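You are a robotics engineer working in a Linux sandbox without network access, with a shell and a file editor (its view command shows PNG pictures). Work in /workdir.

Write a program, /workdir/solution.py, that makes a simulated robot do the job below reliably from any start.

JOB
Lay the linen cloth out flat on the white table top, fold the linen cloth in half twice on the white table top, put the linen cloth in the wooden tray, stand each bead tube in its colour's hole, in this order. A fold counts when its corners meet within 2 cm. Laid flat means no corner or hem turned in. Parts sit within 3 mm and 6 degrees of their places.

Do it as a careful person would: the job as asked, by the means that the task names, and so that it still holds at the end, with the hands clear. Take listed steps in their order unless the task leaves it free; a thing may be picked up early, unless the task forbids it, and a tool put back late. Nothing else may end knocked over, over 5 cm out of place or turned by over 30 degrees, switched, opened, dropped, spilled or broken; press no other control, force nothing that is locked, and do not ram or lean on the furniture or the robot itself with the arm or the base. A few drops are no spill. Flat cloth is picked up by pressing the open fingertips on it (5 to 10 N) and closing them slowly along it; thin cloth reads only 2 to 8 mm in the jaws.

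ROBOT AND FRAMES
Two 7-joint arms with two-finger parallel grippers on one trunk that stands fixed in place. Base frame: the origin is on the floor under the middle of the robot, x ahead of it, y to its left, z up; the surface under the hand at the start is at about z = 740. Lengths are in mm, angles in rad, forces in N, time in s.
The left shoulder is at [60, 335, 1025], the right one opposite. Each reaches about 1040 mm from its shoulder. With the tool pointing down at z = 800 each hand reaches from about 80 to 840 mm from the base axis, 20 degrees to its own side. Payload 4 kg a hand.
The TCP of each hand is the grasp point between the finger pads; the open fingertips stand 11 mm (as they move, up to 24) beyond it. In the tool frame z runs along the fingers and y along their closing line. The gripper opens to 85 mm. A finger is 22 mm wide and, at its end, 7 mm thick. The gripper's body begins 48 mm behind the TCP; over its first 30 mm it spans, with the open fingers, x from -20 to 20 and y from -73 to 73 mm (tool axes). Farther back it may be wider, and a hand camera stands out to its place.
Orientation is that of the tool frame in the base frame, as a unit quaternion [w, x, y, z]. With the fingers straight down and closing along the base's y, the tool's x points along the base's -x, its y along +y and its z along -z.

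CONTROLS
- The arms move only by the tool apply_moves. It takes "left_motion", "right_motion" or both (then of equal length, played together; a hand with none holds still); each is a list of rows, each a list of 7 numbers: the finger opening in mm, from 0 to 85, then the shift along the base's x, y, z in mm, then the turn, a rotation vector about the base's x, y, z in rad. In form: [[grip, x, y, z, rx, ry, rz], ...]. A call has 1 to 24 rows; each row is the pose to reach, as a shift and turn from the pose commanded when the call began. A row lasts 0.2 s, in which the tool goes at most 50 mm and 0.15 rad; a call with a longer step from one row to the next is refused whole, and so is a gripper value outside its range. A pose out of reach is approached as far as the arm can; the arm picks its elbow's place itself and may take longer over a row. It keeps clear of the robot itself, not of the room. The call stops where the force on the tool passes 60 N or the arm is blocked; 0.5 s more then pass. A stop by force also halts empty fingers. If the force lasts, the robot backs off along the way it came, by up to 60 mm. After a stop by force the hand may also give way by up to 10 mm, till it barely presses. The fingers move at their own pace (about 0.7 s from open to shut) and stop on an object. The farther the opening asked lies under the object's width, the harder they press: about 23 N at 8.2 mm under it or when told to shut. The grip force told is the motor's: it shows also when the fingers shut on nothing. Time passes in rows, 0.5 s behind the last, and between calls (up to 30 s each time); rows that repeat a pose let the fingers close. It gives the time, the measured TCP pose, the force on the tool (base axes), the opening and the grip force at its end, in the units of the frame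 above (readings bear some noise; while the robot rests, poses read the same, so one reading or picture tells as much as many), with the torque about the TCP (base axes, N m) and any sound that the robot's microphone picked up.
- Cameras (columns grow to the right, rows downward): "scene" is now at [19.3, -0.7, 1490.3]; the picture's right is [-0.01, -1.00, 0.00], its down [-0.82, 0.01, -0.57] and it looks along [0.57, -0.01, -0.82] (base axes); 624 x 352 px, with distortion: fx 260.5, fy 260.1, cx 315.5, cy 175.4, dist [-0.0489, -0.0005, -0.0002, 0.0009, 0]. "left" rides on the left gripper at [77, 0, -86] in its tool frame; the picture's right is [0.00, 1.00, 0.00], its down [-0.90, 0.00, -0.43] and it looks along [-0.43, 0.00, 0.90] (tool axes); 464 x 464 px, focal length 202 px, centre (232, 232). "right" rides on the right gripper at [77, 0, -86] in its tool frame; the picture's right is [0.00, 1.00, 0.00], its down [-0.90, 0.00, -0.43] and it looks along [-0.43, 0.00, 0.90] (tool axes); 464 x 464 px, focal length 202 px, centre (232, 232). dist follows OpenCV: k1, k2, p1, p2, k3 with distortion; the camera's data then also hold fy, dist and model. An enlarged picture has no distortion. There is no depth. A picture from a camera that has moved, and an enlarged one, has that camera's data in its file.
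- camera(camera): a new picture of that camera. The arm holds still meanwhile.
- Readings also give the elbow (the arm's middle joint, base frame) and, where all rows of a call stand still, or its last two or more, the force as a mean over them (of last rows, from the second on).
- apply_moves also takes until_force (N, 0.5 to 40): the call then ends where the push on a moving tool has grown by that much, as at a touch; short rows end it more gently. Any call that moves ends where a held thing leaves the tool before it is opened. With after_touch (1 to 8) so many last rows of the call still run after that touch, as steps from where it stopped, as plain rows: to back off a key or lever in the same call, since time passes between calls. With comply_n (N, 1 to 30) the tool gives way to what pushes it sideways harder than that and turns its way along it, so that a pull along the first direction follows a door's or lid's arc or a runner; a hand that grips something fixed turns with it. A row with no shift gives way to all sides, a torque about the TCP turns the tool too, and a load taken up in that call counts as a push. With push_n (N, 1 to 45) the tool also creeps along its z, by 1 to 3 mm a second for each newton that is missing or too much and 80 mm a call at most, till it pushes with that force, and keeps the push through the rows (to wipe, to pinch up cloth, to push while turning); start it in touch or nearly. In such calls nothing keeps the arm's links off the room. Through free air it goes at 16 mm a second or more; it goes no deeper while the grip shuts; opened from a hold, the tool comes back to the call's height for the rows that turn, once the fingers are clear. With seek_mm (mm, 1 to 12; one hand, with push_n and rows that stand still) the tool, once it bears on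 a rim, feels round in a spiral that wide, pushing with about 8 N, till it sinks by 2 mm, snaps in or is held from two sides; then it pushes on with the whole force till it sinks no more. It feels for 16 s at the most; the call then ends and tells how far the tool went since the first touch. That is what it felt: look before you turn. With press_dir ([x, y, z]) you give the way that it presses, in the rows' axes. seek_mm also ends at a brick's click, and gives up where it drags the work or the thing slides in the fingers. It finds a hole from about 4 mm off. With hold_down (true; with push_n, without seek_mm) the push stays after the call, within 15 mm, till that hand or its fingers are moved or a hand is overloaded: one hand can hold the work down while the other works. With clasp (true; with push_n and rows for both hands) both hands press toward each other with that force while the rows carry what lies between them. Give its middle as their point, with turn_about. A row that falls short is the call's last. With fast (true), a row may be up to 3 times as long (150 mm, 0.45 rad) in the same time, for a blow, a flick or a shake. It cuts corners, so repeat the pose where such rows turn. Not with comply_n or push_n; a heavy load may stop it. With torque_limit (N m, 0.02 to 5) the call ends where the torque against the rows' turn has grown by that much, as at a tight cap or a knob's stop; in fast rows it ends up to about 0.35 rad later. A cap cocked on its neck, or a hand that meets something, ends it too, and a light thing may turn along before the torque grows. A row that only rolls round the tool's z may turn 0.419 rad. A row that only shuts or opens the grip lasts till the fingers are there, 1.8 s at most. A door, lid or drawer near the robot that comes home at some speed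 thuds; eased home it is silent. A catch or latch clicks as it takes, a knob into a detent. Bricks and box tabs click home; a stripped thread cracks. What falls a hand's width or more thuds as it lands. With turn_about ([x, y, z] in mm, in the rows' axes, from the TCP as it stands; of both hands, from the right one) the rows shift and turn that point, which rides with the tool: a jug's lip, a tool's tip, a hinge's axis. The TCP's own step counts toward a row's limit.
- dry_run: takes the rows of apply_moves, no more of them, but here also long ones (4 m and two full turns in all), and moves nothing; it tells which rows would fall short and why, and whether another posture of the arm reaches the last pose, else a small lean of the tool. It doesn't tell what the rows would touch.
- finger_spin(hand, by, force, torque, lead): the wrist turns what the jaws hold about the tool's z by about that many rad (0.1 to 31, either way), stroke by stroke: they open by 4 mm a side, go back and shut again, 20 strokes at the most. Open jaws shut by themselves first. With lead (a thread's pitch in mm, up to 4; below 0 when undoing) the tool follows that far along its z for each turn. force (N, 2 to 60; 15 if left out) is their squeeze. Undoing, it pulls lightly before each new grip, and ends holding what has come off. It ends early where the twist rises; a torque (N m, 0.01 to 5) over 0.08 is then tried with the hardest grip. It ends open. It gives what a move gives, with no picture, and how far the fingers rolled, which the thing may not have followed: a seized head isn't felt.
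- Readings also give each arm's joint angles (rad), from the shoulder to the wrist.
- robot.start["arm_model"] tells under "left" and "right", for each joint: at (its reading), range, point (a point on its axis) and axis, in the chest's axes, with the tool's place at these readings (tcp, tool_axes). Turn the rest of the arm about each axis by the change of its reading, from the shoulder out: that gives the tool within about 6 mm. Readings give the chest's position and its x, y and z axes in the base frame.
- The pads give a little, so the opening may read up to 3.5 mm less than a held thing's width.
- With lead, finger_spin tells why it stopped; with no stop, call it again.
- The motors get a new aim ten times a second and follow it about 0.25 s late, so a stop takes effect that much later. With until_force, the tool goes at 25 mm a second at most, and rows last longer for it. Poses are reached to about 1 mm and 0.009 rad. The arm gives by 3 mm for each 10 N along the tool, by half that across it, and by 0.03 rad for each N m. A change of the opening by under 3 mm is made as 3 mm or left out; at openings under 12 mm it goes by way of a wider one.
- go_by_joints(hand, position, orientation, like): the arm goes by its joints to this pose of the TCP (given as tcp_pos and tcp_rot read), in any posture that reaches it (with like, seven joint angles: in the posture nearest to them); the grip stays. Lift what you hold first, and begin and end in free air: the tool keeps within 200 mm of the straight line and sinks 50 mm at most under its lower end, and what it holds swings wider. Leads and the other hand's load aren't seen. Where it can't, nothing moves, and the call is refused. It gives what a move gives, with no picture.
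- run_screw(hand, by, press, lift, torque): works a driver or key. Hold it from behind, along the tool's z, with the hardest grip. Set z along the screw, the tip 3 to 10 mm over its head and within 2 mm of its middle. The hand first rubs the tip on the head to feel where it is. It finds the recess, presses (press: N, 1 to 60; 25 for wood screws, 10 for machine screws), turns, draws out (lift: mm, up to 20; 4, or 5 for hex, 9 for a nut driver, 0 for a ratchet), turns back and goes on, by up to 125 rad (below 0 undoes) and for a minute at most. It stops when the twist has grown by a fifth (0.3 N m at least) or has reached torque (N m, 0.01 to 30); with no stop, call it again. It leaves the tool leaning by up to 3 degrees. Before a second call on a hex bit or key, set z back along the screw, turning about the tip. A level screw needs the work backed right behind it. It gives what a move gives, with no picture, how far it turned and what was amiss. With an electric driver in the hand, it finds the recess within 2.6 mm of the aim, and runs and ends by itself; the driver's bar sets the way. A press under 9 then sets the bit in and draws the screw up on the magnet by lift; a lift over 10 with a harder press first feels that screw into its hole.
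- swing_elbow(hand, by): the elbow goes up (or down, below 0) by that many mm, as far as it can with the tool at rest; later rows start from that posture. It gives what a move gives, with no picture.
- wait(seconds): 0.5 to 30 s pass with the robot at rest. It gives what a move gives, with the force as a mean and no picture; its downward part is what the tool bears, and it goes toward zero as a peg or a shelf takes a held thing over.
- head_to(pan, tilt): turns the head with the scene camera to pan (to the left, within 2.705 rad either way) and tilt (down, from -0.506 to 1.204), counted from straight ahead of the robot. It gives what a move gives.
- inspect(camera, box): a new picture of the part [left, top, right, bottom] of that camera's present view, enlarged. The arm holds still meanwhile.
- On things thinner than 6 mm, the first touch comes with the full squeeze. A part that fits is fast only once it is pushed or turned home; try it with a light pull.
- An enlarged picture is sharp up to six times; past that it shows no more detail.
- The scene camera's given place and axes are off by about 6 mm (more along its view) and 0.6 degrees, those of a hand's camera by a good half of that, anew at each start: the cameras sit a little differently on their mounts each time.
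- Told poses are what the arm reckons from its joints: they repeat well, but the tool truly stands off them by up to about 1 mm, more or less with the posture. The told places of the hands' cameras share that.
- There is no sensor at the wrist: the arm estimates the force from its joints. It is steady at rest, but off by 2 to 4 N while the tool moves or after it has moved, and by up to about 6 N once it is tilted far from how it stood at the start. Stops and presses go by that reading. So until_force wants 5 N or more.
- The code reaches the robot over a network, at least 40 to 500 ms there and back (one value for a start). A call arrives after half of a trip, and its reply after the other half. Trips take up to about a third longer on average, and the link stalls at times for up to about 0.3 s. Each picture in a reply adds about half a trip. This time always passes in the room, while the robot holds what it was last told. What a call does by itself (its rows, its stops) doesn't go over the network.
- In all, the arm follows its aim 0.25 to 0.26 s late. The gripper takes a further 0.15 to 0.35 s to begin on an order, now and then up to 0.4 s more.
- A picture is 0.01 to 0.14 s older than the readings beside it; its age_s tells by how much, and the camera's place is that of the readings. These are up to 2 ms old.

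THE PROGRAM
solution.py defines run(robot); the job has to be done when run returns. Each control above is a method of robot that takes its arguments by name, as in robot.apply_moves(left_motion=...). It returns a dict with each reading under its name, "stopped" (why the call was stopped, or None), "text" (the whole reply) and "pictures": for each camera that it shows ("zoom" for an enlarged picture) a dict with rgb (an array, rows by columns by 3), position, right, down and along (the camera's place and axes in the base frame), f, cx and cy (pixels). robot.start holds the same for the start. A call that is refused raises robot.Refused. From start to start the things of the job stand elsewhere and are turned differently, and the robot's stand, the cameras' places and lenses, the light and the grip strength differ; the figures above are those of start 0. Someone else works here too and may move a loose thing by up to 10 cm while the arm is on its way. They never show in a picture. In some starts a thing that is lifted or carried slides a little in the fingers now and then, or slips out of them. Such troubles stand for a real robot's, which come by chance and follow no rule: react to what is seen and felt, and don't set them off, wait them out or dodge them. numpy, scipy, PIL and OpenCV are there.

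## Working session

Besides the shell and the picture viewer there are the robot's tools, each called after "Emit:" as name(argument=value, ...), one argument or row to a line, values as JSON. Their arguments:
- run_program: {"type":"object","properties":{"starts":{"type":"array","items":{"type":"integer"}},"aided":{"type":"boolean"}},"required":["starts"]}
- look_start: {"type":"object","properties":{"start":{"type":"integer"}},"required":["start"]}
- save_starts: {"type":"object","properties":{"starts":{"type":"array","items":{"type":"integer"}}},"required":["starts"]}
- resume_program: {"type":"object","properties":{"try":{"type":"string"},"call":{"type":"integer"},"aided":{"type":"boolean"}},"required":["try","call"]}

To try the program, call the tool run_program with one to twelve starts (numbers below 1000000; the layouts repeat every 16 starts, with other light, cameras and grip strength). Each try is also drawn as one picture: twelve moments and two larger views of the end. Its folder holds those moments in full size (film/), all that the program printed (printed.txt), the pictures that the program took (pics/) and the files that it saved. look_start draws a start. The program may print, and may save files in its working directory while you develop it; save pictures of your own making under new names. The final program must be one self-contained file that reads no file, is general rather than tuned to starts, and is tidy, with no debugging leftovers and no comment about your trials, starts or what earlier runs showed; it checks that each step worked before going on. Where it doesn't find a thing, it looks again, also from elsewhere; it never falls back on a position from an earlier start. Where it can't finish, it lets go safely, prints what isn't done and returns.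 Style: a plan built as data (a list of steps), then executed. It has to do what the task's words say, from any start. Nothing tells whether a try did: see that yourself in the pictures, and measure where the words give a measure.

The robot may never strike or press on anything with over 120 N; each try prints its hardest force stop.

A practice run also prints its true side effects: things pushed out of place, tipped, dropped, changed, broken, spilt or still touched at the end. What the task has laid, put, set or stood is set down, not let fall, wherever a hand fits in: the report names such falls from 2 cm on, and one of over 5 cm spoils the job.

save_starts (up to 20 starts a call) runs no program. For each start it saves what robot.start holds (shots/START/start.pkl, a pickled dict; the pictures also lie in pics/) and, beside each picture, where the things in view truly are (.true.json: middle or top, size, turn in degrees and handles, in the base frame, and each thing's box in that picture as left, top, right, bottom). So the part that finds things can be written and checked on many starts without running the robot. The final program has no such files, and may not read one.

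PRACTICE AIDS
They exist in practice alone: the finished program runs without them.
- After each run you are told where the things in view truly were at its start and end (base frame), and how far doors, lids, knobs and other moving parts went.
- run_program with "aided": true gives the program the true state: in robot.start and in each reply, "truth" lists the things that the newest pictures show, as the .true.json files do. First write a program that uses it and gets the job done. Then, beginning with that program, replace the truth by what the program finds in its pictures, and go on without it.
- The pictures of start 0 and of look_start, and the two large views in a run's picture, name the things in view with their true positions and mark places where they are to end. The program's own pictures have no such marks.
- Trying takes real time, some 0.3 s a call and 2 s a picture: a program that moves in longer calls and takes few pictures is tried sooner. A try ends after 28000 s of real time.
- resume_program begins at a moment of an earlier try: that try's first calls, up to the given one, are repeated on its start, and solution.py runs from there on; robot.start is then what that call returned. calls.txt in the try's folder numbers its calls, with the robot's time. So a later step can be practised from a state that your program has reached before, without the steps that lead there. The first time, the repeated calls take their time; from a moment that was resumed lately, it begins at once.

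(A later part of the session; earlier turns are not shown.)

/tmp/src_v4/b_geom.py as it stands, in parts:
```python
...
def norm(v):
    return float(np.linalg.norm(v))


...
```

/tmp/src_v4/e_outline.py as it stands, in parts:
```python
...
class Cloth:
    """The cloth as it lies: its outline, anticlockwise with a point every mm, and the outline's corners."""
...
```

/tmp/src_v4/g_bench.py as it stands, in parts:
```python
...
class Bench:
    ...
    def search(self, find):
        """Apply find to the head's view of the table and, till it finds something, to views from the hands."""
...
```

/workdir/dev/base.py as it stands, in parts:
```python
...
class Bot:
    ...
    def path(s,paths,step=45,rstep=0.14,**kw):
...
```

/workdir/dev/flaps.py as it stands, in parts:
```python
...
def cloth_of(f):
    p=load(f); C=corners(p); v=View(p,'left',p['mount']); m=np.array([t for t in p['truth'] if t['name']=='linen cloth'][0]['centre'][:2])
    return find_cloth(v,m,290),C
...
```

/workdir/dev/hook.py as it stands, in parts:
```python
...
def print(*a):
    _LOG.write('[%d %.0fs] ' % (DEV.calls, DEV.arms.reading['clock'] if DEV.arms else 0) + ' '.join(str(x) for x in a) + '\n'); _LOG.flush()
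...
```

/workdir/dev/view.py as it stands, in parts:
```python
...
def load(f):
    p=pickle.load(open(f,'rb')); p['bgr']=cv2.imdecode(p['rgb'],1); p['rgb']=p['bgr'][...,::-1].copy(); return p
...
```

View /tmp/a.png

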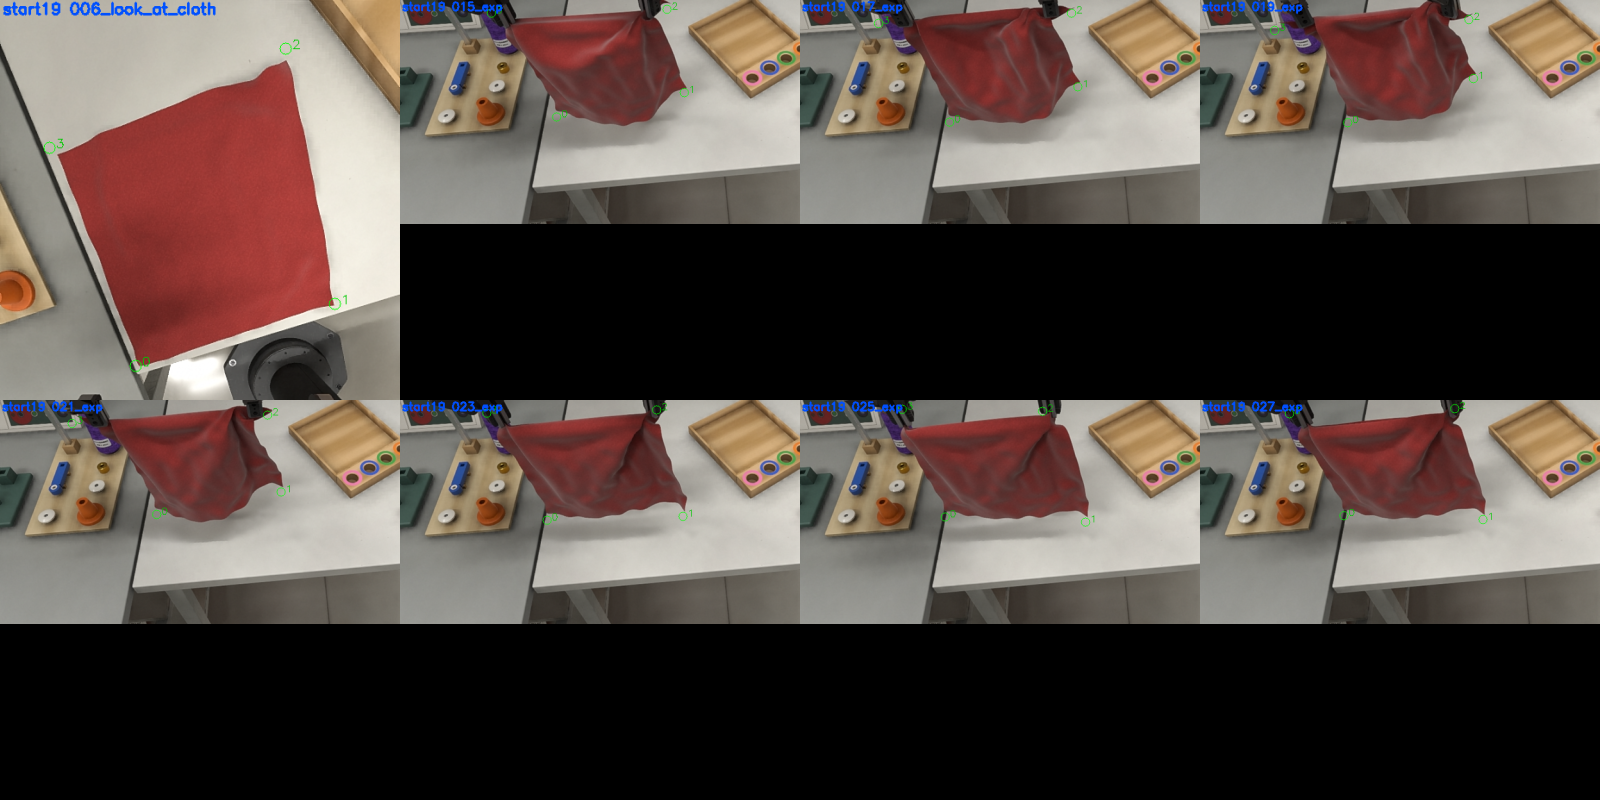

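```bash
cd /workdir; cat > dev/collect.py <<'E'
# collect.py RUN... : cache outlines with true corners
import sys,glob,pickle,os,re
sys.path.insert(0,'/workdir/dev'); import flaps; from flaps import *
db=pickle.load(open('/tmp/db.pkl','rb')) if os.path.exists('/tmp/db.pkl') else {}
for r in sys.argv[1:]:
  for d in sorted(glob.glob(f'/workdir/runs/{r}_start*')):
    step='flat'
    for l in open(d+'/log.txt'):
        if 'STEP' in l: step=l.split('STEP ')[1].strip()
        if 'STATE' in l:
            n=int(l[1:].split()[0]); f=f'{d}/d{n:03d}_look_at_cloth.pkl'
            if f in db or not os.path.exists(f): last=f; continue
            try: c,C=cloth_of(f)
            except Exception as e: print(f,e); continue
            db[f]=dict(outline=c.outline,C=C,step=step,act=None,open=float(re.search(r'open ([\d.]+)',l).group(1))); last=f
        elif 'ACT' in l and last in db: db[last]['act']=l.split('ACT ')[1].strip()
pickle.dump(db,open('/tmp/db.pkl','wb')); print(len(db))
E
python3 dev/collect.py 040 042 043 044; cat > /tmp/t.py <<'E'
import sys,pickle; sys.path.insert(0,'/workdir/dev'); from flaps import *
db=pickle.load(open('/tmp/db.pkl','rb')); n=m=0
for f,q in db.items():
    if not q['act'] or 'flat' not in q['step']: continue
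    c=Cloth(q['outline']); C=q['C'][:,:2]
    near=[min(c.corners,key=lambda k:norm(k.point-x)) for x in C]; ex=[norm(k.point-x)<8 for k,x in zip(near,C)]
    hems=[(i,(i+1)%4) for i in range(4) if ex[i] and ex[(i+1)%4] and norm(C[i]-C[(i+1)%4])>135]
    held=[(int(a),int(b)) for a,b in re.findall(r'c(\d)@(\d+)',q['act'])]
    good=len(held)==2 and max(h[1] for h in held)<9 and (held[0][0]-held[1][0])%2
    if hems:
        n+=1
        if not good: m+=1; print(f[14:31],'%.2f'%q['open'],q['act'][:75],'|',[(i,j,int(norm(C[i]-C[j])),int(near[i].angle),round(near[i].likeness,2),int(near[j].angle),round(near[j].likeness,2)) for i,j in hems])
print(m,n)
E
python3 /tmp/t.py
```

```text
426
040_start10/d006_ 0.29 kite l c2@47 a91 l0.95 lean0.0 L0 | [(2, 3, 149, 119, 0.01, 95, 0.43)]
040_start11/d020_ 0.36 away l c3@91 a142 l0.00 lean0.0 r c0@4 a87 l1.00 lean0.0 L245 | [(2, 3, 211, 83, 0.59, 96, 0.44), (3, 0, 156, 96, 0.44, 87, 1.0)]
040_start11/d036_ 0.68 toward l c1@6 a116 l0.03 lean0.0 r c0@11 a41 l0.00 lean0.0 L260 | [(1, 2, 268, 112, 0.05, 94, 0.73)]
040_start12/d006_ 0.28 toward l c0@3 a88 l1.00 lean0.0 r c2@0 a92 l0.54 lean0.0 L182 | [(2, 3, 168, 95, 0.47, 100, 0.18)]
040_start2/d006_l 0.27 kite l c3@72 a94 l0.83 lean0.4 L0 | [(2, 3, 190, 95, 0.54, 96, 0.73), (3, 0, 166, 96, 0.73, 135, 0.0)]
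040_start5/d006_l 0.26 kite l c2@4 a89 l0.57 lean0.0 L0 | [(2, 3, 175, 90, 0.63, 150, 0.0), (3, 0, 157, 150, 0.0, 60, 0.04)]
040_start5/d037_l 0.57 toward l c3@4 a93 l0.89 lean0.0 r c2@21 a88 l0.58 lean0.2 L240 | [(2, 3, 221, 96, 0.4, 93, 0.9), (3, 0, 272, 93, 0.9, 91, 0.96)]
040_start6/d006_l 0.23 toward l c3@39 a88 l0.64 lean0.0 r c0@9 a52 l0.01 lean0.5 L177 | [(2, 3, 179, 86, 0.57, 98, 0.26)]
040_start6/d022_l 0.44 away l c2@19 a98 l0.35 lean0.0 r c1@2 a94 l0.88 lean0.0 L237 | [(1, 2, 216, 94, 0.85, 148, 0.0), (2, 3, 200, 148, 0.0, 103, 0.29)]
040_start7/d006_l 0.31 away l c0@2 a88 l1.00 lean0.0 r c2@64 a98 l0.67 lean0.0 L215 | [(2, 3, 175, 74, 0.28, 93, 0.9), (3, 0, 137, 93, 0.9, 88, 1.0)]
040_start7/d054_l 0.41 kite l c2@4 a67 l0.24 lean0.0 L0 | [(0, 1, 261, 21, 0.0, 82, 0.88), (1, 2, 267, 82, 0.88, 66, 0.2)]
040_start7/d067_l 0.38 shake left [145.8 142.7] | [(2, 3, 214, 33, 0.0, 100, 0.33), (3, 0, 164, 100, 0.33, 39, 0.0)]
040_start8/d006_l 0.27 away l c3@65 a99 l0.60 lean0.0 r c2@4 a87 l0.51 lean0.3 L168 | [(2, 3, 172, 91, 0.55, 93, 0.7)]
042_start0/d066_l 0.66 away l c2@2 a87 l1.00 lean0.2 r c1@12 a122 l0.01 lean0.2 L270 | [(2, 3, 198, 86, 0.99, 90, 0.43)]
042_start10/d028_ 0.29 toward l c0@36 a93 l0.48 lean0.0 r c2@52 a91 l0.95 lean0.1 L189 | [(2, 3, 149, 119, 0.01, 94, 0.45)]
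042_start10/d045_ 0.42 away l c3@2 a92 l0.93 lean0.0 r c2@45 a72 l0.13 lean0.0 L260 | [(3, 0, 185, 92, 0.93, 105, 0.12)]
042_start10/d150_ 0.79 toward l c3@3 a94 l0.85 lean0.0 r c0@14 a86 l0.97 lean0.0 L250 | [(1, 2, 243, 58, 0.01, 85, 0.56), (2, 3, 245, 85, 0.56, 95, 0.81)]
042_start11/d059_ 0.75 away l c1@13 a113 l0.05 lean0.0 r c2@1 a91 l0.95 lean0.0 L251 | [(2, 3, 232, 91, 0.96, 86, 0.99), (3, 0, 220, 86, 0.99, 91, 0.56)]
042_start11/d112_ 0.44 kite l c2@0 a81 l0.88 lean0.0 L0 | [(2, 3, 191, 81, 0.85, 46, 0.0)]
042_start12/d028_ 0.28 toward l c0@2 a88 l1.00 lean0.0 r c2@3 a90 l0.56 lean0.0 L181 | [(2, 3, 168, 89, 0.57, 102, 0.15)]
042_start12/d077_ 0.65 away l c3@56 a115 l0.07 lean0.0 r c2@48 a57 l0.01 lean0.0 L247 | [(0, 1, 260, 33, 0.0, 84, 0.95), (1, 2, 175, 84, 0.95, 87, 0.38)]
042_start12/d108_ 0.68 away l c3@53 a129 l0.00 lean0.0 r c2@46 a87 l1.00 lean0.0 L272 | [(0, 1, 257, 13, 0.0, 88, 1.0)]
042_start12/d142_ 0.89 away l c3@6 a92 l0.73 lean0.0 r c2@9 a77 l0.34 lean0.0 L259 | [(0, 1, 249, 70, 0.34, 82, 0.9), (3, 0, 261, 91, 0.8, 70, 0.34)]
042_start2/d030_l 0.27 away l c3@72 a94 l0.83 lean0.4 r c2@25 a122 l0.01 lean0.8 L177 | [(2, 3, 190, 95, 0.53, 96, 0.76), (3, 0, 166, 96, 0.76, 136, 0.0)]
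042_start2/d109_l 0.87 toward l c0@0 a88 l0.93 lean0.0 r c1@11 a73 l0.31 lean0.4 L259 | [(2, 3, 254, 101, 0.52, 96, 0.8), (3, 0, 254, 96, 0.8, 87, 0.93)]
042_start2/d144_l 0.77 toward l c1@2 a92 l0.94 lean0.0 r c2@26 a90 l0.98 lean0.5 L229 | [(0, 1, 249, 83, 0.94, 92, 0.94), (3, 0, 258, 88, 0.91, 83, 0.94)]
042_start3/d128_l 0.63 toward l c0@2 a82 l0.90 lean0.0 r c3@13 a87 l1.00 lean0.0 L265 | [(0, 1, 221, 82, 0.91, 65, 0.12)]
042_start4/d095_l 0.82 away l c1@10 a135 l0.00 lean0.0 r c2@12 a83 l0.85 lean0.0 L260 | [(0, 1, 246, 85, 0.99, 117, 0.02), (3, 0, 252, 100, 0.36, 85, 0.99)]
042_start4/d129_l 0.81 away l c1@19 a83 l0.49 lean0.0 r c2@12 a97 l0.47 lean0.0 L255 | [(3, 0, 254, 58, 0.02, 93, 0.81)]
042_start5/d028_l 0.26 toward l c0@58 a93 l0.60 lean0.1 r c2@1 a86 l0.57 lean0.4 L140 | [(2, 3, 175, 89, 0.58, 148, 0.0), (3, 0, 157, 148, 0.0, 62, 0.06)]
042_start5/d101_l 0.79 away l c1@22 a136 l0.00 lean0.1 r c0@1 a80 l0.78 lean0.3 L264 | [(3, 0, 244, 73, 0.25, 79, 0.66)]
042_start5/d118_l 0.74 toward l c2@15 a143 l0.00 lean0.3 r c3@1 a87 l1.00 lean0.4 L262 | [(0, 1, 207, 82, 0.63, 120, 0.01), (1, 2, 227, 120, 0.01, 117, 0.02), (2, 3, 254, 117, 0.02, 87, 1.0), (3, 0, 222, 87, 1.0, 82, 0.63)]
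042_start5/d135_l 0.83 toward l c3@11 a120 l0.01 lean0.0 r c0@1 a81 l0.85 lean0.3 L239 | [(0, 1, 244, 82, 0.78, 110, 0.11)]
042_start5/d150_l 0.79 toward l c2@16 a93 l0.89 lean0.0 r c3@5 a88 l0.71 lean0.2 L260 | [(0, 1, 252, 36, 0.0, 110, 0.11), (3, 0, 233, 88, 0.71, 36, 0.0)]
042_start6/d028_l 0.23 toward l c3@36 a89 l0.64 lean0.0 r c0@10 a47 l0.00 lean0.2 L178 | [(2, 3, 179, 84, 0.56, 95, 0.32), (3, 0, 152, 95, 0.32, 104, 0.13)]
042_start6/d151_l 0.84 toward l c1@17 a87 l0.84 lean0.0 r c2@1 a93 l0.92 lean0.0 L243 | [(2, 3, 252, 94, 0.88, 57, 0.0), (3, 0, 241, 57, 0.0, 97, 0.63)]
042_start7/d028_l 0.31 away l c0@1 a88 l1.00 lean0.0 r c2@65 a98 l0.68 lean0.0 L214 | [(2, 3, 175, 72, 0.23, 93, 0.9), (3, 0, 137, 93, 0.9, 88, 1.0)]
042_start8/d028_l 0.27 away l c3@64 a98 l0.67 lean0.0 r c2@1 a88 l0.58 lean0.3 L170 | [(2, 3, 172, 87, 0.58, 92, 0.67)]
042_start8/d081_l 0.82 away l c2@3 a85 l0.97 lean0.0 r c1@10 a109 l0.11 lean0.3 L261 | [(2, 3, 245, 85, 0.98, 79, 0.79)]
042_start9/d047_l 0.42 toward l c3@1 a89 l0.91 lean0.0 r c1@72 a92 l0.93 lean0.5 L217 | [(2, 3, 183, 52, 0.01, 89, 0.9), (3, 0, 244, 89, 0.9, 127, 0.0)]
043_start0/d047_l 0.50 away l c0@27 a90 l0.57 lean0.0 r c3@2 a79 l0.50 lean0.9 L256 | [(2, 3, 237, 54, 0.01, 79, 0.49)]
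043_start10/d028_ 0.29 toward l c0@35 a90 l0.52 lean0.0 r c2@51 a91 l0.95 lean0.1 L188 | [(2, 3, 149, 120, 0.01, 93, 0.4)]
043_start11/d042_ 0.36 away l c2@27 a109 l0.13 lean0.1 r c3@2 a76 l0.37 lean0.0 L189 | [(2, 3, 198, 91, 0.62, 76, 0.34), (3, 0, 190, 76, 0.34, 88, 1.0)]
043_start11/d059_ 0.67 away l c3@2 a75 l0.36 lean0.0 r c0@67 a86 l0.99 lean0.0 L203 | [(1, 2, 259, 113, 0.05, 94, 0.55), (2, 3, 219, 94, 0.55, 72, 0.25)]
043_start11/d076_ 0.62 toward l c2@3 a93 l0.57 lean0.0 r c1@30 a105 l0.35 lean0.0 L203 | [(2, 3, 218, 96, 0.49, 83, 0.8), (3, 0, 237, 83, 0.8, 160, 0.0)]
043_start11/d093_ 0.48 kite l c3@2 a86 l0.64 lean0.0 L0 | [(3, 0, 230, 86, 0.64, 86, 0.35)]
043_start11/d151_ 0.59 kite l c0@2 a98 l0.49 lean0.0 L0 | [(0, 1, 247, 98, 0.5, 97, 0.43)]
043_start12/d028_ 0.28 toward l c0@3 a88 l1.00 lean0.0 r c2@3 a91 l0.55 lean0.0 L182 | [(2, 3, 168, 91, 0.56, 106, 0.12)]
043_start12/d062_ 0.60 away l c2@51 a148 l0.00 lean0.0 r c1@1 a94 l0.84 lean0.0 L210 | [(1, 2, 183, 94, 0.86, 59, 0.02)]
043_start2/d030_l 0.27 kite l c3@1 a96 l0.77 lean0.3 L0 | [(2, 3, 190, 95, 0.48, 96, 0.78), (3, 0, 166, 96, 0.78, 135, 0.0)]
043_start4/d059_l 0.40 away l c1@0 a89 l0.99 lean0.0 r c3@33 a82 l0.92 lean0.0 L168 | [(0, 1, 201, 70, 0.26, 89, 0.99)]
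043_start5/d028_l 0.26 toward l c0@58 a91 l0.61 lean0.1 r c2@1 a87 l0.58 lean0.4 L140 | [(2, 3, 175, 88, 0.64, 149, 0.0), (3, 0, 157, 149, 0.0, 59, 0.02)]
043_start6/d028_l 0.23 toward l c3@37 a86 l0.58 lean0.0 r c0@8 a45 l0.00 lean0.5 L179 | [(2, 3, 179, 88, 0.58, 93, 0.34)]
043_start6/d037_l 0.23 kite l c2@2 a82 l0.53 lean0.0 L0 | [(2, 3, 179, 86, 0.57, 95, 0.31), (3, 0, 152, 95, 0.31, 116, 0.02)]
043_start6/d051_l 0.33 away l c2@53 a135 l0.00 lean0.1 r c0@73 a101 l0.23 lean0.0 L269 | [(1, 2, 250, 104, 0.31, 60, 0.02)]
043_start7/d028_l 0.31 away l c0@1 a88 l1.00 lean0.0 r c2@65 a98 l0.69 lean0.0 L213 | [(2, 3, 175, 74, 0.28, 93, 0.89), (3, 0, 137, 93, 0.89, 88, 1.0)]
043_start8/d028_l 0.27 away l c3@65 a98 l0.65 lean0.0 r c2@1 a87 l0.58 lean0.3 L170 | [(2, 3, 172, 89, 0.57, 92, 0.66), (3, 0, 156, 92, 0.66, 162, 0.0)]
043_start9/d028_l 0.24 away l c3@33 a75 l0.22 lean0.0 r c2@2 a80 l0.68 lean0.2 L168 | [(2, 3, 160, 79, 0.67, 150, 0.0), (3, 0, 157, 150, 0.0, 105, 0.11)]
043_start9/d136_l 0.87 away l c1@3 a73 l0.49 lean0.2 r c2@37 a91 l0.96 lean0.0 L273 | [(0, 1, 255, 81, 0.86, 73, 0.49), (3, 0, 267, 92, 0.94, 81, 0.86)]
044_start17/d042_ 0.31 away l c0@36 a87 l0.44 lean0.0 r c3@1 a93 l0.91 lean0.7 L177 | [(2, 3, 179, 77, 0.45, 92, 0.93), (3, 0, 162, 92, 0.93, 61, 0.05)]
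044_start18/d028_ 0.27 away l c0@23 a124 l0.00 lean0.1 r c3@2 a95 l0.79 lean0.8 L179 | [(2, 3, 190, 96, 0.52, 95, 0.8)]
044_start18/d062_ 0.65 toward l c2@0 a92 l0.94 lean0.0 r c3@39 a73 l0.27 lean0.4 L253 | [(1, 2, 261, 92, 0.66, 92, 0.94)]
044_start18/d079_ 0.70 toward l c2@0 a89 l0.99 lean0.0 r c3@22 a78 l0.36 lean0.5 L268 | [(1, 2, 263, 93, 0.7, 90, 0.97)]
044_start18/d096_ 0.71 toward l c2@0 a96 l0.77 lean0.0 r c3@15 a42 l0.00 lean0.5 L255 | [(1, 2, 261, 95, 0.64, 97, 0.75)]
044_start18/d193_ 0.94 away l c0@1 a91 l0.95 lean0.4 r c3@24 a145 l0.00 lean0.5 L270 | [(0, 1, 253, 91, 0.95, 70, 0.2), (1, 2, 258, 70, 0.2, 66, 0.11)]
044_start18/d244_ 0.94 away l c0@1 a82 l0.89 lean0.4 r c3@15 a116 l0.03 lean0.4 L252 | [(0, 1, 261, 81, 0.85, 103, 0.22), (1, 2, 261, 103, 0.22, 66, 0.19)]
044_start19/d042_ 0.25 away l c3@64 a86 l0.99 lean0.0 r c2@0 a85 l0.56 lean0.8 L254 | [(2, 3, 252, 87, 0.58, 158, 0.0)]
044_start20/d042_ 0.32 toward l c1@78 a93 l0.90 lean0.0 r c0@2 a99 l0.23 lean0.3 L182 | [(2, 3, 186, 59, 0.02, 152, 0.0)]
044_start20/d059_ 0.50 toward l c1@50 a157 l0.00 lean0.0 r c3@2 a86 l0.97 lean0.0 L257 | [(1, 2, 248, 157, 0.0, 67, 0.09), (2, 3, 231, 67, 0.09, 86, 0.97)]
044_start20/d076_ 0.45 toward l c1@2 a91 l0.96 lean0.0 r c3@65 a134 l0.00 lean0.0 L266 | [(0, 1, 153, 89, 1.0, 91, 0.96), (1, 2, 259, 91, 0.96, 74, 0.53), (2, 3, 225, 74, 0.53, 90, 0.44), (3, 0, 223, 90, 0.44, 89, 1.0)]
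044_start20/d093_ 0.40 kite l c0@1 a88 l1.00 lean0.0 L0 | [(0, 1, 149, 88, 1.0, 73, 0.37), (1, 2, 225, 73, 0.37, 76, 0.61), (2, 3, 167, 76, 0.61, 100, 0.42), (3, 0, 223, 100, 0.42, 88, 1.0)]
044_start21/d028_ 0.26 toward l c0@56 a94 l0.58 lean0.1 r c2@0 a90 l0.56 lean0.4 L140 | [(2, 3, 175, 89, 0.57, 147, 0.0), (3, 0, 157, 147, 0.0, 72, 0.27)]
044_start21/d140_ 0.72 toward l c0@40 a97 l0.73 lean0.1 r c1@2 a91 l0.96 lean0.3 L226 | [(1, 2, 239, 90, 0.98, 40, 0.0), (2, 3, 257, 40, 0.0, 73, 0.44)]
044_start21/d168_ 0.74 away l c0@30 a101 l0.56 lean0.0 r c3@4 a83 l0.93 lean0.9 L252 | [(1, 2, 260, 78, 0.41, 80, 0.7), (2, 3, 209, 80, 0.7, 83, 0.92)]
044_start21/d185_ 0.67 toward l c2@24 a95 l0.42 lean0.0 r c3@3 a74 l0.49 lean0.4 L248 | [(2, 3, 250, 148, 0.0, 74, 0.52)]
044_start21/d219_ 0.83 toward l c3@4 a78 l0.46 lean0.0 r c0@37 a101 l0.36 lean0.4 L263 | [(2, 3, 253, 96, 0.78, 78, 0.46)]
044_start22/d028_ 0.23 kite l c3@36 a88 l0.64 lean0.0 L0 | [(2, 3, 179, 83, 0.54, 97, 0.28), (3, 0, 152, 97, 0.28, 124, 0.0)]
044_start22/d109_ 0.86 away l c2@25 a88 l1.00 lean0.0 r c3@2 a96 l0.77 lean0.7 L259 | [(3, 0, 267, 96, 0.74, 71, 0.28)]
044_start22/d124_ 0.79 away l c0@0 a74 l0.37 lean0.0 r c1@12 a114 l0.05 lean0.0 L270 | [(3, 0, 266, 87, 0.49, 77, 0.47)]
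044_start26/d028_ 0.29 toward l c0@39 a95 l0.43 lean0.0 r c2@51 a91 l0.95 lean0.1 L188 | [(2, 3, 149, 120, 0.01, 92, 0.41)]
044_start26/d045_ 0.51 away l c3@2 a92 l0.92 lean0.0 r c2@48 a62 l0.02 lean0.0 L258 | [(2, 3, 240, 140, 0.0, 93, 0.89)]
044_start26/d076_ 0.45 kite l c3@2 a80 l0.84 lean0.0 L0 | [(2, 3, 230, 94, 0.27, 81, 0.86)]
044_start26/d087_ 0.46 shake left [76.1 70.2] | [(2, 3, 235, 107, 0.2, 78, 0.64)]
044_start26/d177_ 0.23 kite l c1@1 a102 l0.27 lean0.0 L0 | [(0, 1, 209, 113, 0.03, 101, 0.3)]
044_start26/d209_ 0.51 toward l c3@12 a99 l0.23 lean0.0 r c0@2 a87 l1.00 lean0.1 L266 | [(0, 1, 243, 87, 1.0, 95, 0.35)]
044_start28/d028_ 0.28 toward l c0@3 a87 l1.00 lean0.0 r c2@0 a90 l0.57 lean0.0 L182 | [(2, 3, 168, 92, 0.54, 102, 0.15)]
044_start28/d062_ 0.67 toward l c0@55 a103 l0.43 lean0.0 r c1@1 a92 l0.92 lean0.0 L206 | [(1, 2, 180, 92, 0.92, 58, 0.02)]
044_start28/d096_ 0.86 toward l c2@2 a92 l0.93 lean0.0 r c3@16 a100 l0.57 lean0.0 L274 | [(0, 1, 265, 97, 0.75, 90, 0.69), (1, 2, 256, 90, 0.69, 92, 0.94)]
044_start28/d147_ 0.87 away l c1@2 a89 l0.99 lean0.0 r c0@39 a88 l1.00 lean0.0 L264 | [(1, 2, 276, 90, 0.97, 88, 1.0), (2, 3, 274, 88, 1.0, 96, 0.3)]
044_start28/d173_ 0.32 away l c0@32 a50 l0.00 lean0.2 r c2@3 a78 l0.38 lean0.0 L272 | [(2, 3, 161, 79, 0.39, 109, 0.13)]
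044_start28/d252_ 0.45 away l c2@3 a40 l0.00 lean0.0 r c0@21 a69 l0.10 lean0.0 L268 | [(2, 3, 250, 38, 0.0, 112, 0.05), (3, 0, 240, 112, 0.05, 41, 0.0)]
044_start28/d269_ 0.44 toward l c3@0 a123 l0.01 lean0.0 r c0@24 a84 l0.29 lean0.0 L216 | [(3, 0, 211, 125, 0.01, 66, 0.06)]
044_start29/d042_ 0.24 toward l c0@42 a83 l0.54 lean0.0 r c2@1 a84 l0.62 lean0.5 L138 | [(2, 3, 174, 88, 0.58, 139, 0.0)]
044_start30/d028_ 0.24 kite l c3@2 a87 l0.71 lean0.0 L0 | [(3, 0, 159, 88, 0.64, 66, 0.06)]
044_start30/d089_ 0.75 away l c1@8 a68 l0.13 lean0.0 r c0@11 a44 l0.00 lean0.0 L242 | [(2, 3, 207, 89, 1.0, 75, 0.43)]
95 221
```

```bash
cd /workdir; wc -l src/*; cat src/a_head* src/b_geom* src/c_picture*
```

```text
   60 src/a_head.py
  135 src/b_geom.py
   94 src/c_picture.py
  118 src/d_things.py
  121 src/e_outline.py
  255 src/f_arms.py
  150 src/g_bench.py
  146 src/h_handle.py
  245 src/i_flat.py
  257 src/j_folds.py
  160 src/k_tubes.py
   65 src/l_plan.py
 1806 total
"""Lay a cloth flat, fold it twice, put it in the tray, and stand the bead tubes in their holes.

Lengths are in mm and angles in rad, in the robot's base frame. The file goes from geometry over
pictures and arm moves to the skills of the job; PLAN, at the end, lists the steps that run() executes.
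"""
import heapq
from collections import Counter
from dataclasses import dataclass, replace
from functools import partial
from typing import Callable

import cv2
import numpy as np
from scipy.ndimage import gaussian_filter1d, maximum_filter1d
from scipy.optimize import least_squares
from scipy.spatial.transform import Rotation

# The robot.
HANDS = ("left", "right")
SIDE = {"left": 1, "right": -1}
SHOULDER = {"left": np.array([60., 335., 1025.]), "right": np.array([60., -335., 1025.])}
TIP_BEYOND_TCP = 24.
WRIST_BEHIND_TIP = 333.5
EASY_REACH, FULL_REACH = 680., 710.       # from shoulder to wrist
CAMERA_ON_TOOL = np.array([77., 0., -86.])
CAMERA_AXES = np.array([[0., 1., 0.], [-.9027, 0., -.4302], [-.4302, 0., .9027]]).T
HAND_CAMERA = {"f": 202., "cx": 232., "cy": 232.}
HAND_MOUNT_DOUBT = np.array([2.5, 2.5, 5., .005, .005, .005])      # how far a camera's told place and axes may be off
HEAD_MOUNT_DOUBT = np.array([5., 5., 9., .009, .009, .009])
ELBOW_UP = [-.6, .3, -.6, 1.9, .2, .9, 0.]

# The things of the job.
TABLE_Z = 740.
TABLE_SIZE = (680., 625.)
CLOTH_SIDE = 276.
TRAY_SIZE = (234., 184.)
TRAY_INNER = 174.
TRAY_FLOOR_Z, RACK_Z = 745., 768.
HOLE_PITCH, HOLES_FROM_TRAY = 46., 117.
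RING_RADII = (14.3, 20.3)
CAP_RADIUS, TUBE_HEIGHT = 12., 56.
CAP_Z = TABLE_Z + TUBE_HEIGHT
HOLE_FLOOR_Z = 746.
HUES = {"orange": 23., "green": 127., "blue": 227., "pink": 328.}
WOOD_HUE = 32.
NEIGHBOUR_GAP, NEIGHBOUR_TOP = 55., 930.  # things on the table to the left stand this far off and this high


class Trouble(Exception):
    """A step did not come out as it should."""


class Slip(Trouble):
    """What a hand held has left its fingers."""


class Spoiled(Trouble):
    """The cloth no longer lies as the steps so far should have left it."""


# ---------------------------------------------------------------- geometry

def norm(v):
    return float(np.linalg.norm(v))


def unit(v):
    return np.asarray(v, float) / max(norm(v), 1e-9)


def heading(angle):
    return np.array([np.cos(angle), np.sin(angle)])


def bearing(v):
    return float(np.arctan2(v[1], v[0]))


def left_of(v):
    return np.array([-v[1], v[0]])


def turned(v, angle):
    return np.cos(angle) * v + np.sin(angle) * np.stack([-v[..., 1], v[..., 0]], -1)


def cross(a, b):
    return a[..., 0] * b[..., 1] - a[..., 1] * b[..., 0]


def wrap(angle):
    return (angle + np.pi) % (2 * np.pi) - np.pi


def at_height(p, z):
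    p = np.asarray(p, float)[..., :2]
    return np.concatenate([p, np.full(p.shape[:-1] + (1,), float(z))], -1)


def turn(vector):
    return Rotation.from_rotvec(vector).as_matrix()


def turn_between(start, end):
    return Rotation.from_matrix(end @ start.T).as_rotvec()


def fit_line(points):
    """A point and the direction of the line through the points; strays count little."""
    weights = np.ones(len(points))
    for _ in range(6):
        middle = weights @ points / weights.sum()
        direction = np.linalg.svd((points - middle) * np.sqrt(weights)[:, None], full_matrices=False)[2][0]
        weights = 1 / (1 + (cross(points - middle, direction) / 1.5) ** 2) ** 2
    return middle, direction * np.sign(direction @ (points[-1] - points[0]))


def meeting(line_a, line_b):
    (p, u), (q, v) = line_a, line_b
    return p + u * cross(q - p, v) / (cross(u, v) or 1e-9)


def fit_circle(points, guess, radius):
    """Middle and radius of the circle through the points, and the share of them that lie on it."""
    def misses(x):
        return np.linalg.norm(points - x[:2], axis=1) - x[2]
    fit = least_squares(misses, [*guess, radius], loss="cauchy", f_scale=.25)
    return fit.x[:2], fit.x[2], float(np.mean(np.abs(misses(fit.x)) < .6))


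def polygon_area(points):
    return abs(cross(points, np.roll(points, -1, 0)).sum()) / 2


@dataclass
class Table:
    """The white top, by its near left corner and the ways to the right and to the back."""
    corner: np.ndarray
    back: np.ndarray

    @property
    def right(self):
        return -left_of(self.back)

    @property
    def middle(self):
        return self.point(TABLE_SIZE[0] / 2, TABLE_SIZE[1] / 2)

    def point(self, across, depth):
        return self.corner + across * self.right + depth * self.back

    def place(self, p):
        d = np.asarray(p)[..., :2] - self.corner
        return np.stack([d @ self.right, d @ self.back], -1)

    def holds(self, p, margin=0.):
        place = self.place(p)
        return np.all((place > margin) & (place < np.array(TABLE_SIZE) - margin), -1)

    def outline(self):
        return np.array([self.point(a * TABLE_SIZE[0], b * TABLE_SIZE[1]) for a in (0, 1) for b in (0, 1)])


@dataclass
class Tray:
    """The tray, by the middle of its well and the way from there to its rack."""
    middle: np.ndarray
    to_rack: np.ndarray

    @property
    def rack(self):
        return self.middle + HOLES_FROM_TRAY * self.to_rack

    def hole(self, colour):
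        return self.rack - rank_of(colour) * HOLE_PITCH * left_of(self.to_rack)

    def place(self, p):
        d = np.asarray(p)[..., :2] - self.middle
        return np.stack([d @ self.to_rack, d @ left_of(self.to_rack)], -1)

    def distance(self, p):
        """How far points lie outside the tray's footprint; below zero inside."""
        over = np.abs(self.place(p) - [(TRAY_SIZE[0] - TRAY_SIZE[1]) / 2, 0]) - np.array(TRAY_SIZE) / 2
        return np.linalg.norm(np.maximum(over, 0), axis=-1) + np.minimum(over.max(-1), 0)

    def inside(self, p):
        """How far points lie inside the well's walls; below zero outside."""
        return TRAY_INNER / 2 - np.abs(self.place(p)).max(-1)


def rank_of(colour):
    """The place of a colour's hole in the rack's row, in pitches from its middle."""
    return list(HUES).index(colour) - 1.5


# ---------------------------------------------------------------- pictures

class View:
    """A picture with its camera; mount is a correction of the camera's place and axes, in its own axes."""

    def __init__(self, picture, camera="scene", mount=np.zeros(6)):
        told = np.stack([picture["right"], picture["down"], picture["along"]], 1)
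        self.picture, self.camera = picture, camera
        self.position = picture["position"] + told @ mount[:3]
        self.axes = told @ turn(mount[3:])
        self.focal = np.array([picture["f"], picture.get("fy", picture["f"])])
        self.centre = np.array([picture["cx"], picture["cy"]])
        self.size = np.array(picture["rgb"].shape[1::-1])

    def pixel(self, p):
        d = (np.asarray(p, float) - self.position) @ self.axes
        flat = d[..., :2] / np.maximum(d[..., 2:], 1.)
        if self.picture.get("dist") is not None:
            k1, k2 = self.picture["dist"][:2]
            r2 = np.minimum((flat ** 2).sum(-1, keepdims=True), 3.)
            flat = flat * (1 + k1 * r2 + k2 * r2 ** 2)
        return self.centre + self.focal * flat

    def shows(self, p):
        pixel = self.pixel(p)
        return np.all((pixel > 2) & (pixel < self.size - 2), -1)

    def relevel(self, p, z_from, z_to):
        """Where the ray through a point at one height meets another height."""
        eye = self.position
        return eye[:2] + (np.asarray(p) - eye[:2]) * (eye[2] - z_to) / (eye[2] - z_from)

    def sample(self, points):
        pixel = self.pixel(points).astype(np.float32) - .5
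        return cv2.remap(self.balanced(), pixel[..., 0], pixel[..., 1], cv2.INTER_LINEAR)

    def balanced(self):
        """The colours, scaled so that the table top comes out white."""
        if not hasattr(self, "_balanced"):
            rgb = cv2.GaussianBlur(self.picture["rgb"].astype(np.float32), (0, 0), .6) + 3
            darkest = rgb.min(2)
            self._balanced = rgb / np.median(rgb[darkest >= np.percentile(darkest, 88)], axis=0)
        return self._balanced

    def from_above(self, middle, half, z, step=1.):
        """The level plane at height z as seen from straight above, and the place of each of its pixels."""
        ticks = np.arange(-half, half + step / 2, step)
        places = np.stack(np.meshgrid(middle[0] + ticks, middle[1] + ticks, indexing="ij"), -1)
        return self.sample(at_height(places, z)), places


def tint(image, hue, width=14.):
    """How strongly each pixel shows this hue: its saturation, fading as its own hue differs."""
    hsv = cv2.cvtColor(image, cv2.COLOR_RGB2HSV)
    off = (hsv[..., 0] - hue + 180) % 360 - 180
    return hsv[..., 1] * np.exp(-(off / width) ** 4) * (hsv[..., 2] > .1)


def cloth_mask(image):
    red, green, blue = np.moveaxis(image, -1, 0)
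    return (red > 1.3 * green) & (red > 1.25 * blue) & (np.abs(green - blue) < .2 * (red - np.minimum(green, blue)))


def opened(mask, size):
    return cv2.morphologyEx(mask.astype(np.uint8), cv2.MORPH_OPEN, disc(size))


def closed(mask, size):
    return cv2.morphologyEx(mask.astype(np.uint8), cv2.MORPH_CLOSE, disc(size))


def disc(size):
    return cv2.getStructuringElement(cv2.MORPH_ELLIPSE, (size, size))


def blobs(mask, places):
    """The places of the pixels of each connected part of the mask, the largest first."""
    count, labels, stats, _ = cv2.connectedComponentsWithStats(mask.astype(np.uint8))
    return [places[labels == 1 + k] for k in np.argsort(-stats[1:, cv2.CC_STAT_AREA])[:12]]


def rim_points(view, middle, z, radii, hue, angles):
    """Where a colour ends, going outward from the middle along each of these bearings."""
    steps = np.arange(*radii, .2)
    ways = np.stack([np.cos(angles), np.sin(angles)], -1)
    colours = view.sample(at_height(middle + ways[:, None] * steps[:, None], z))
    shares = colours / np.maximum(colours.sum(-1, keepdims=True), 1e-3)
    fall = -gaussian_filter1d(shares, 2, axis=1, order=1)
    own = np.median(shares[:, :4].reshape(-1, 3), 0) - np.median(shares[:, -4:].reshape(-1, 3), 0)
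    edge = (fall @ own).argmax(1)
    coloured = tint(colours, hue, 20)[np.arange(len(angles)), np.maximum(edge - 8, 0)] > .15
    return (middle + ways * steps[edge, None])[coloured & (edge > 2) & (edge < len(steps) - 3)]
```

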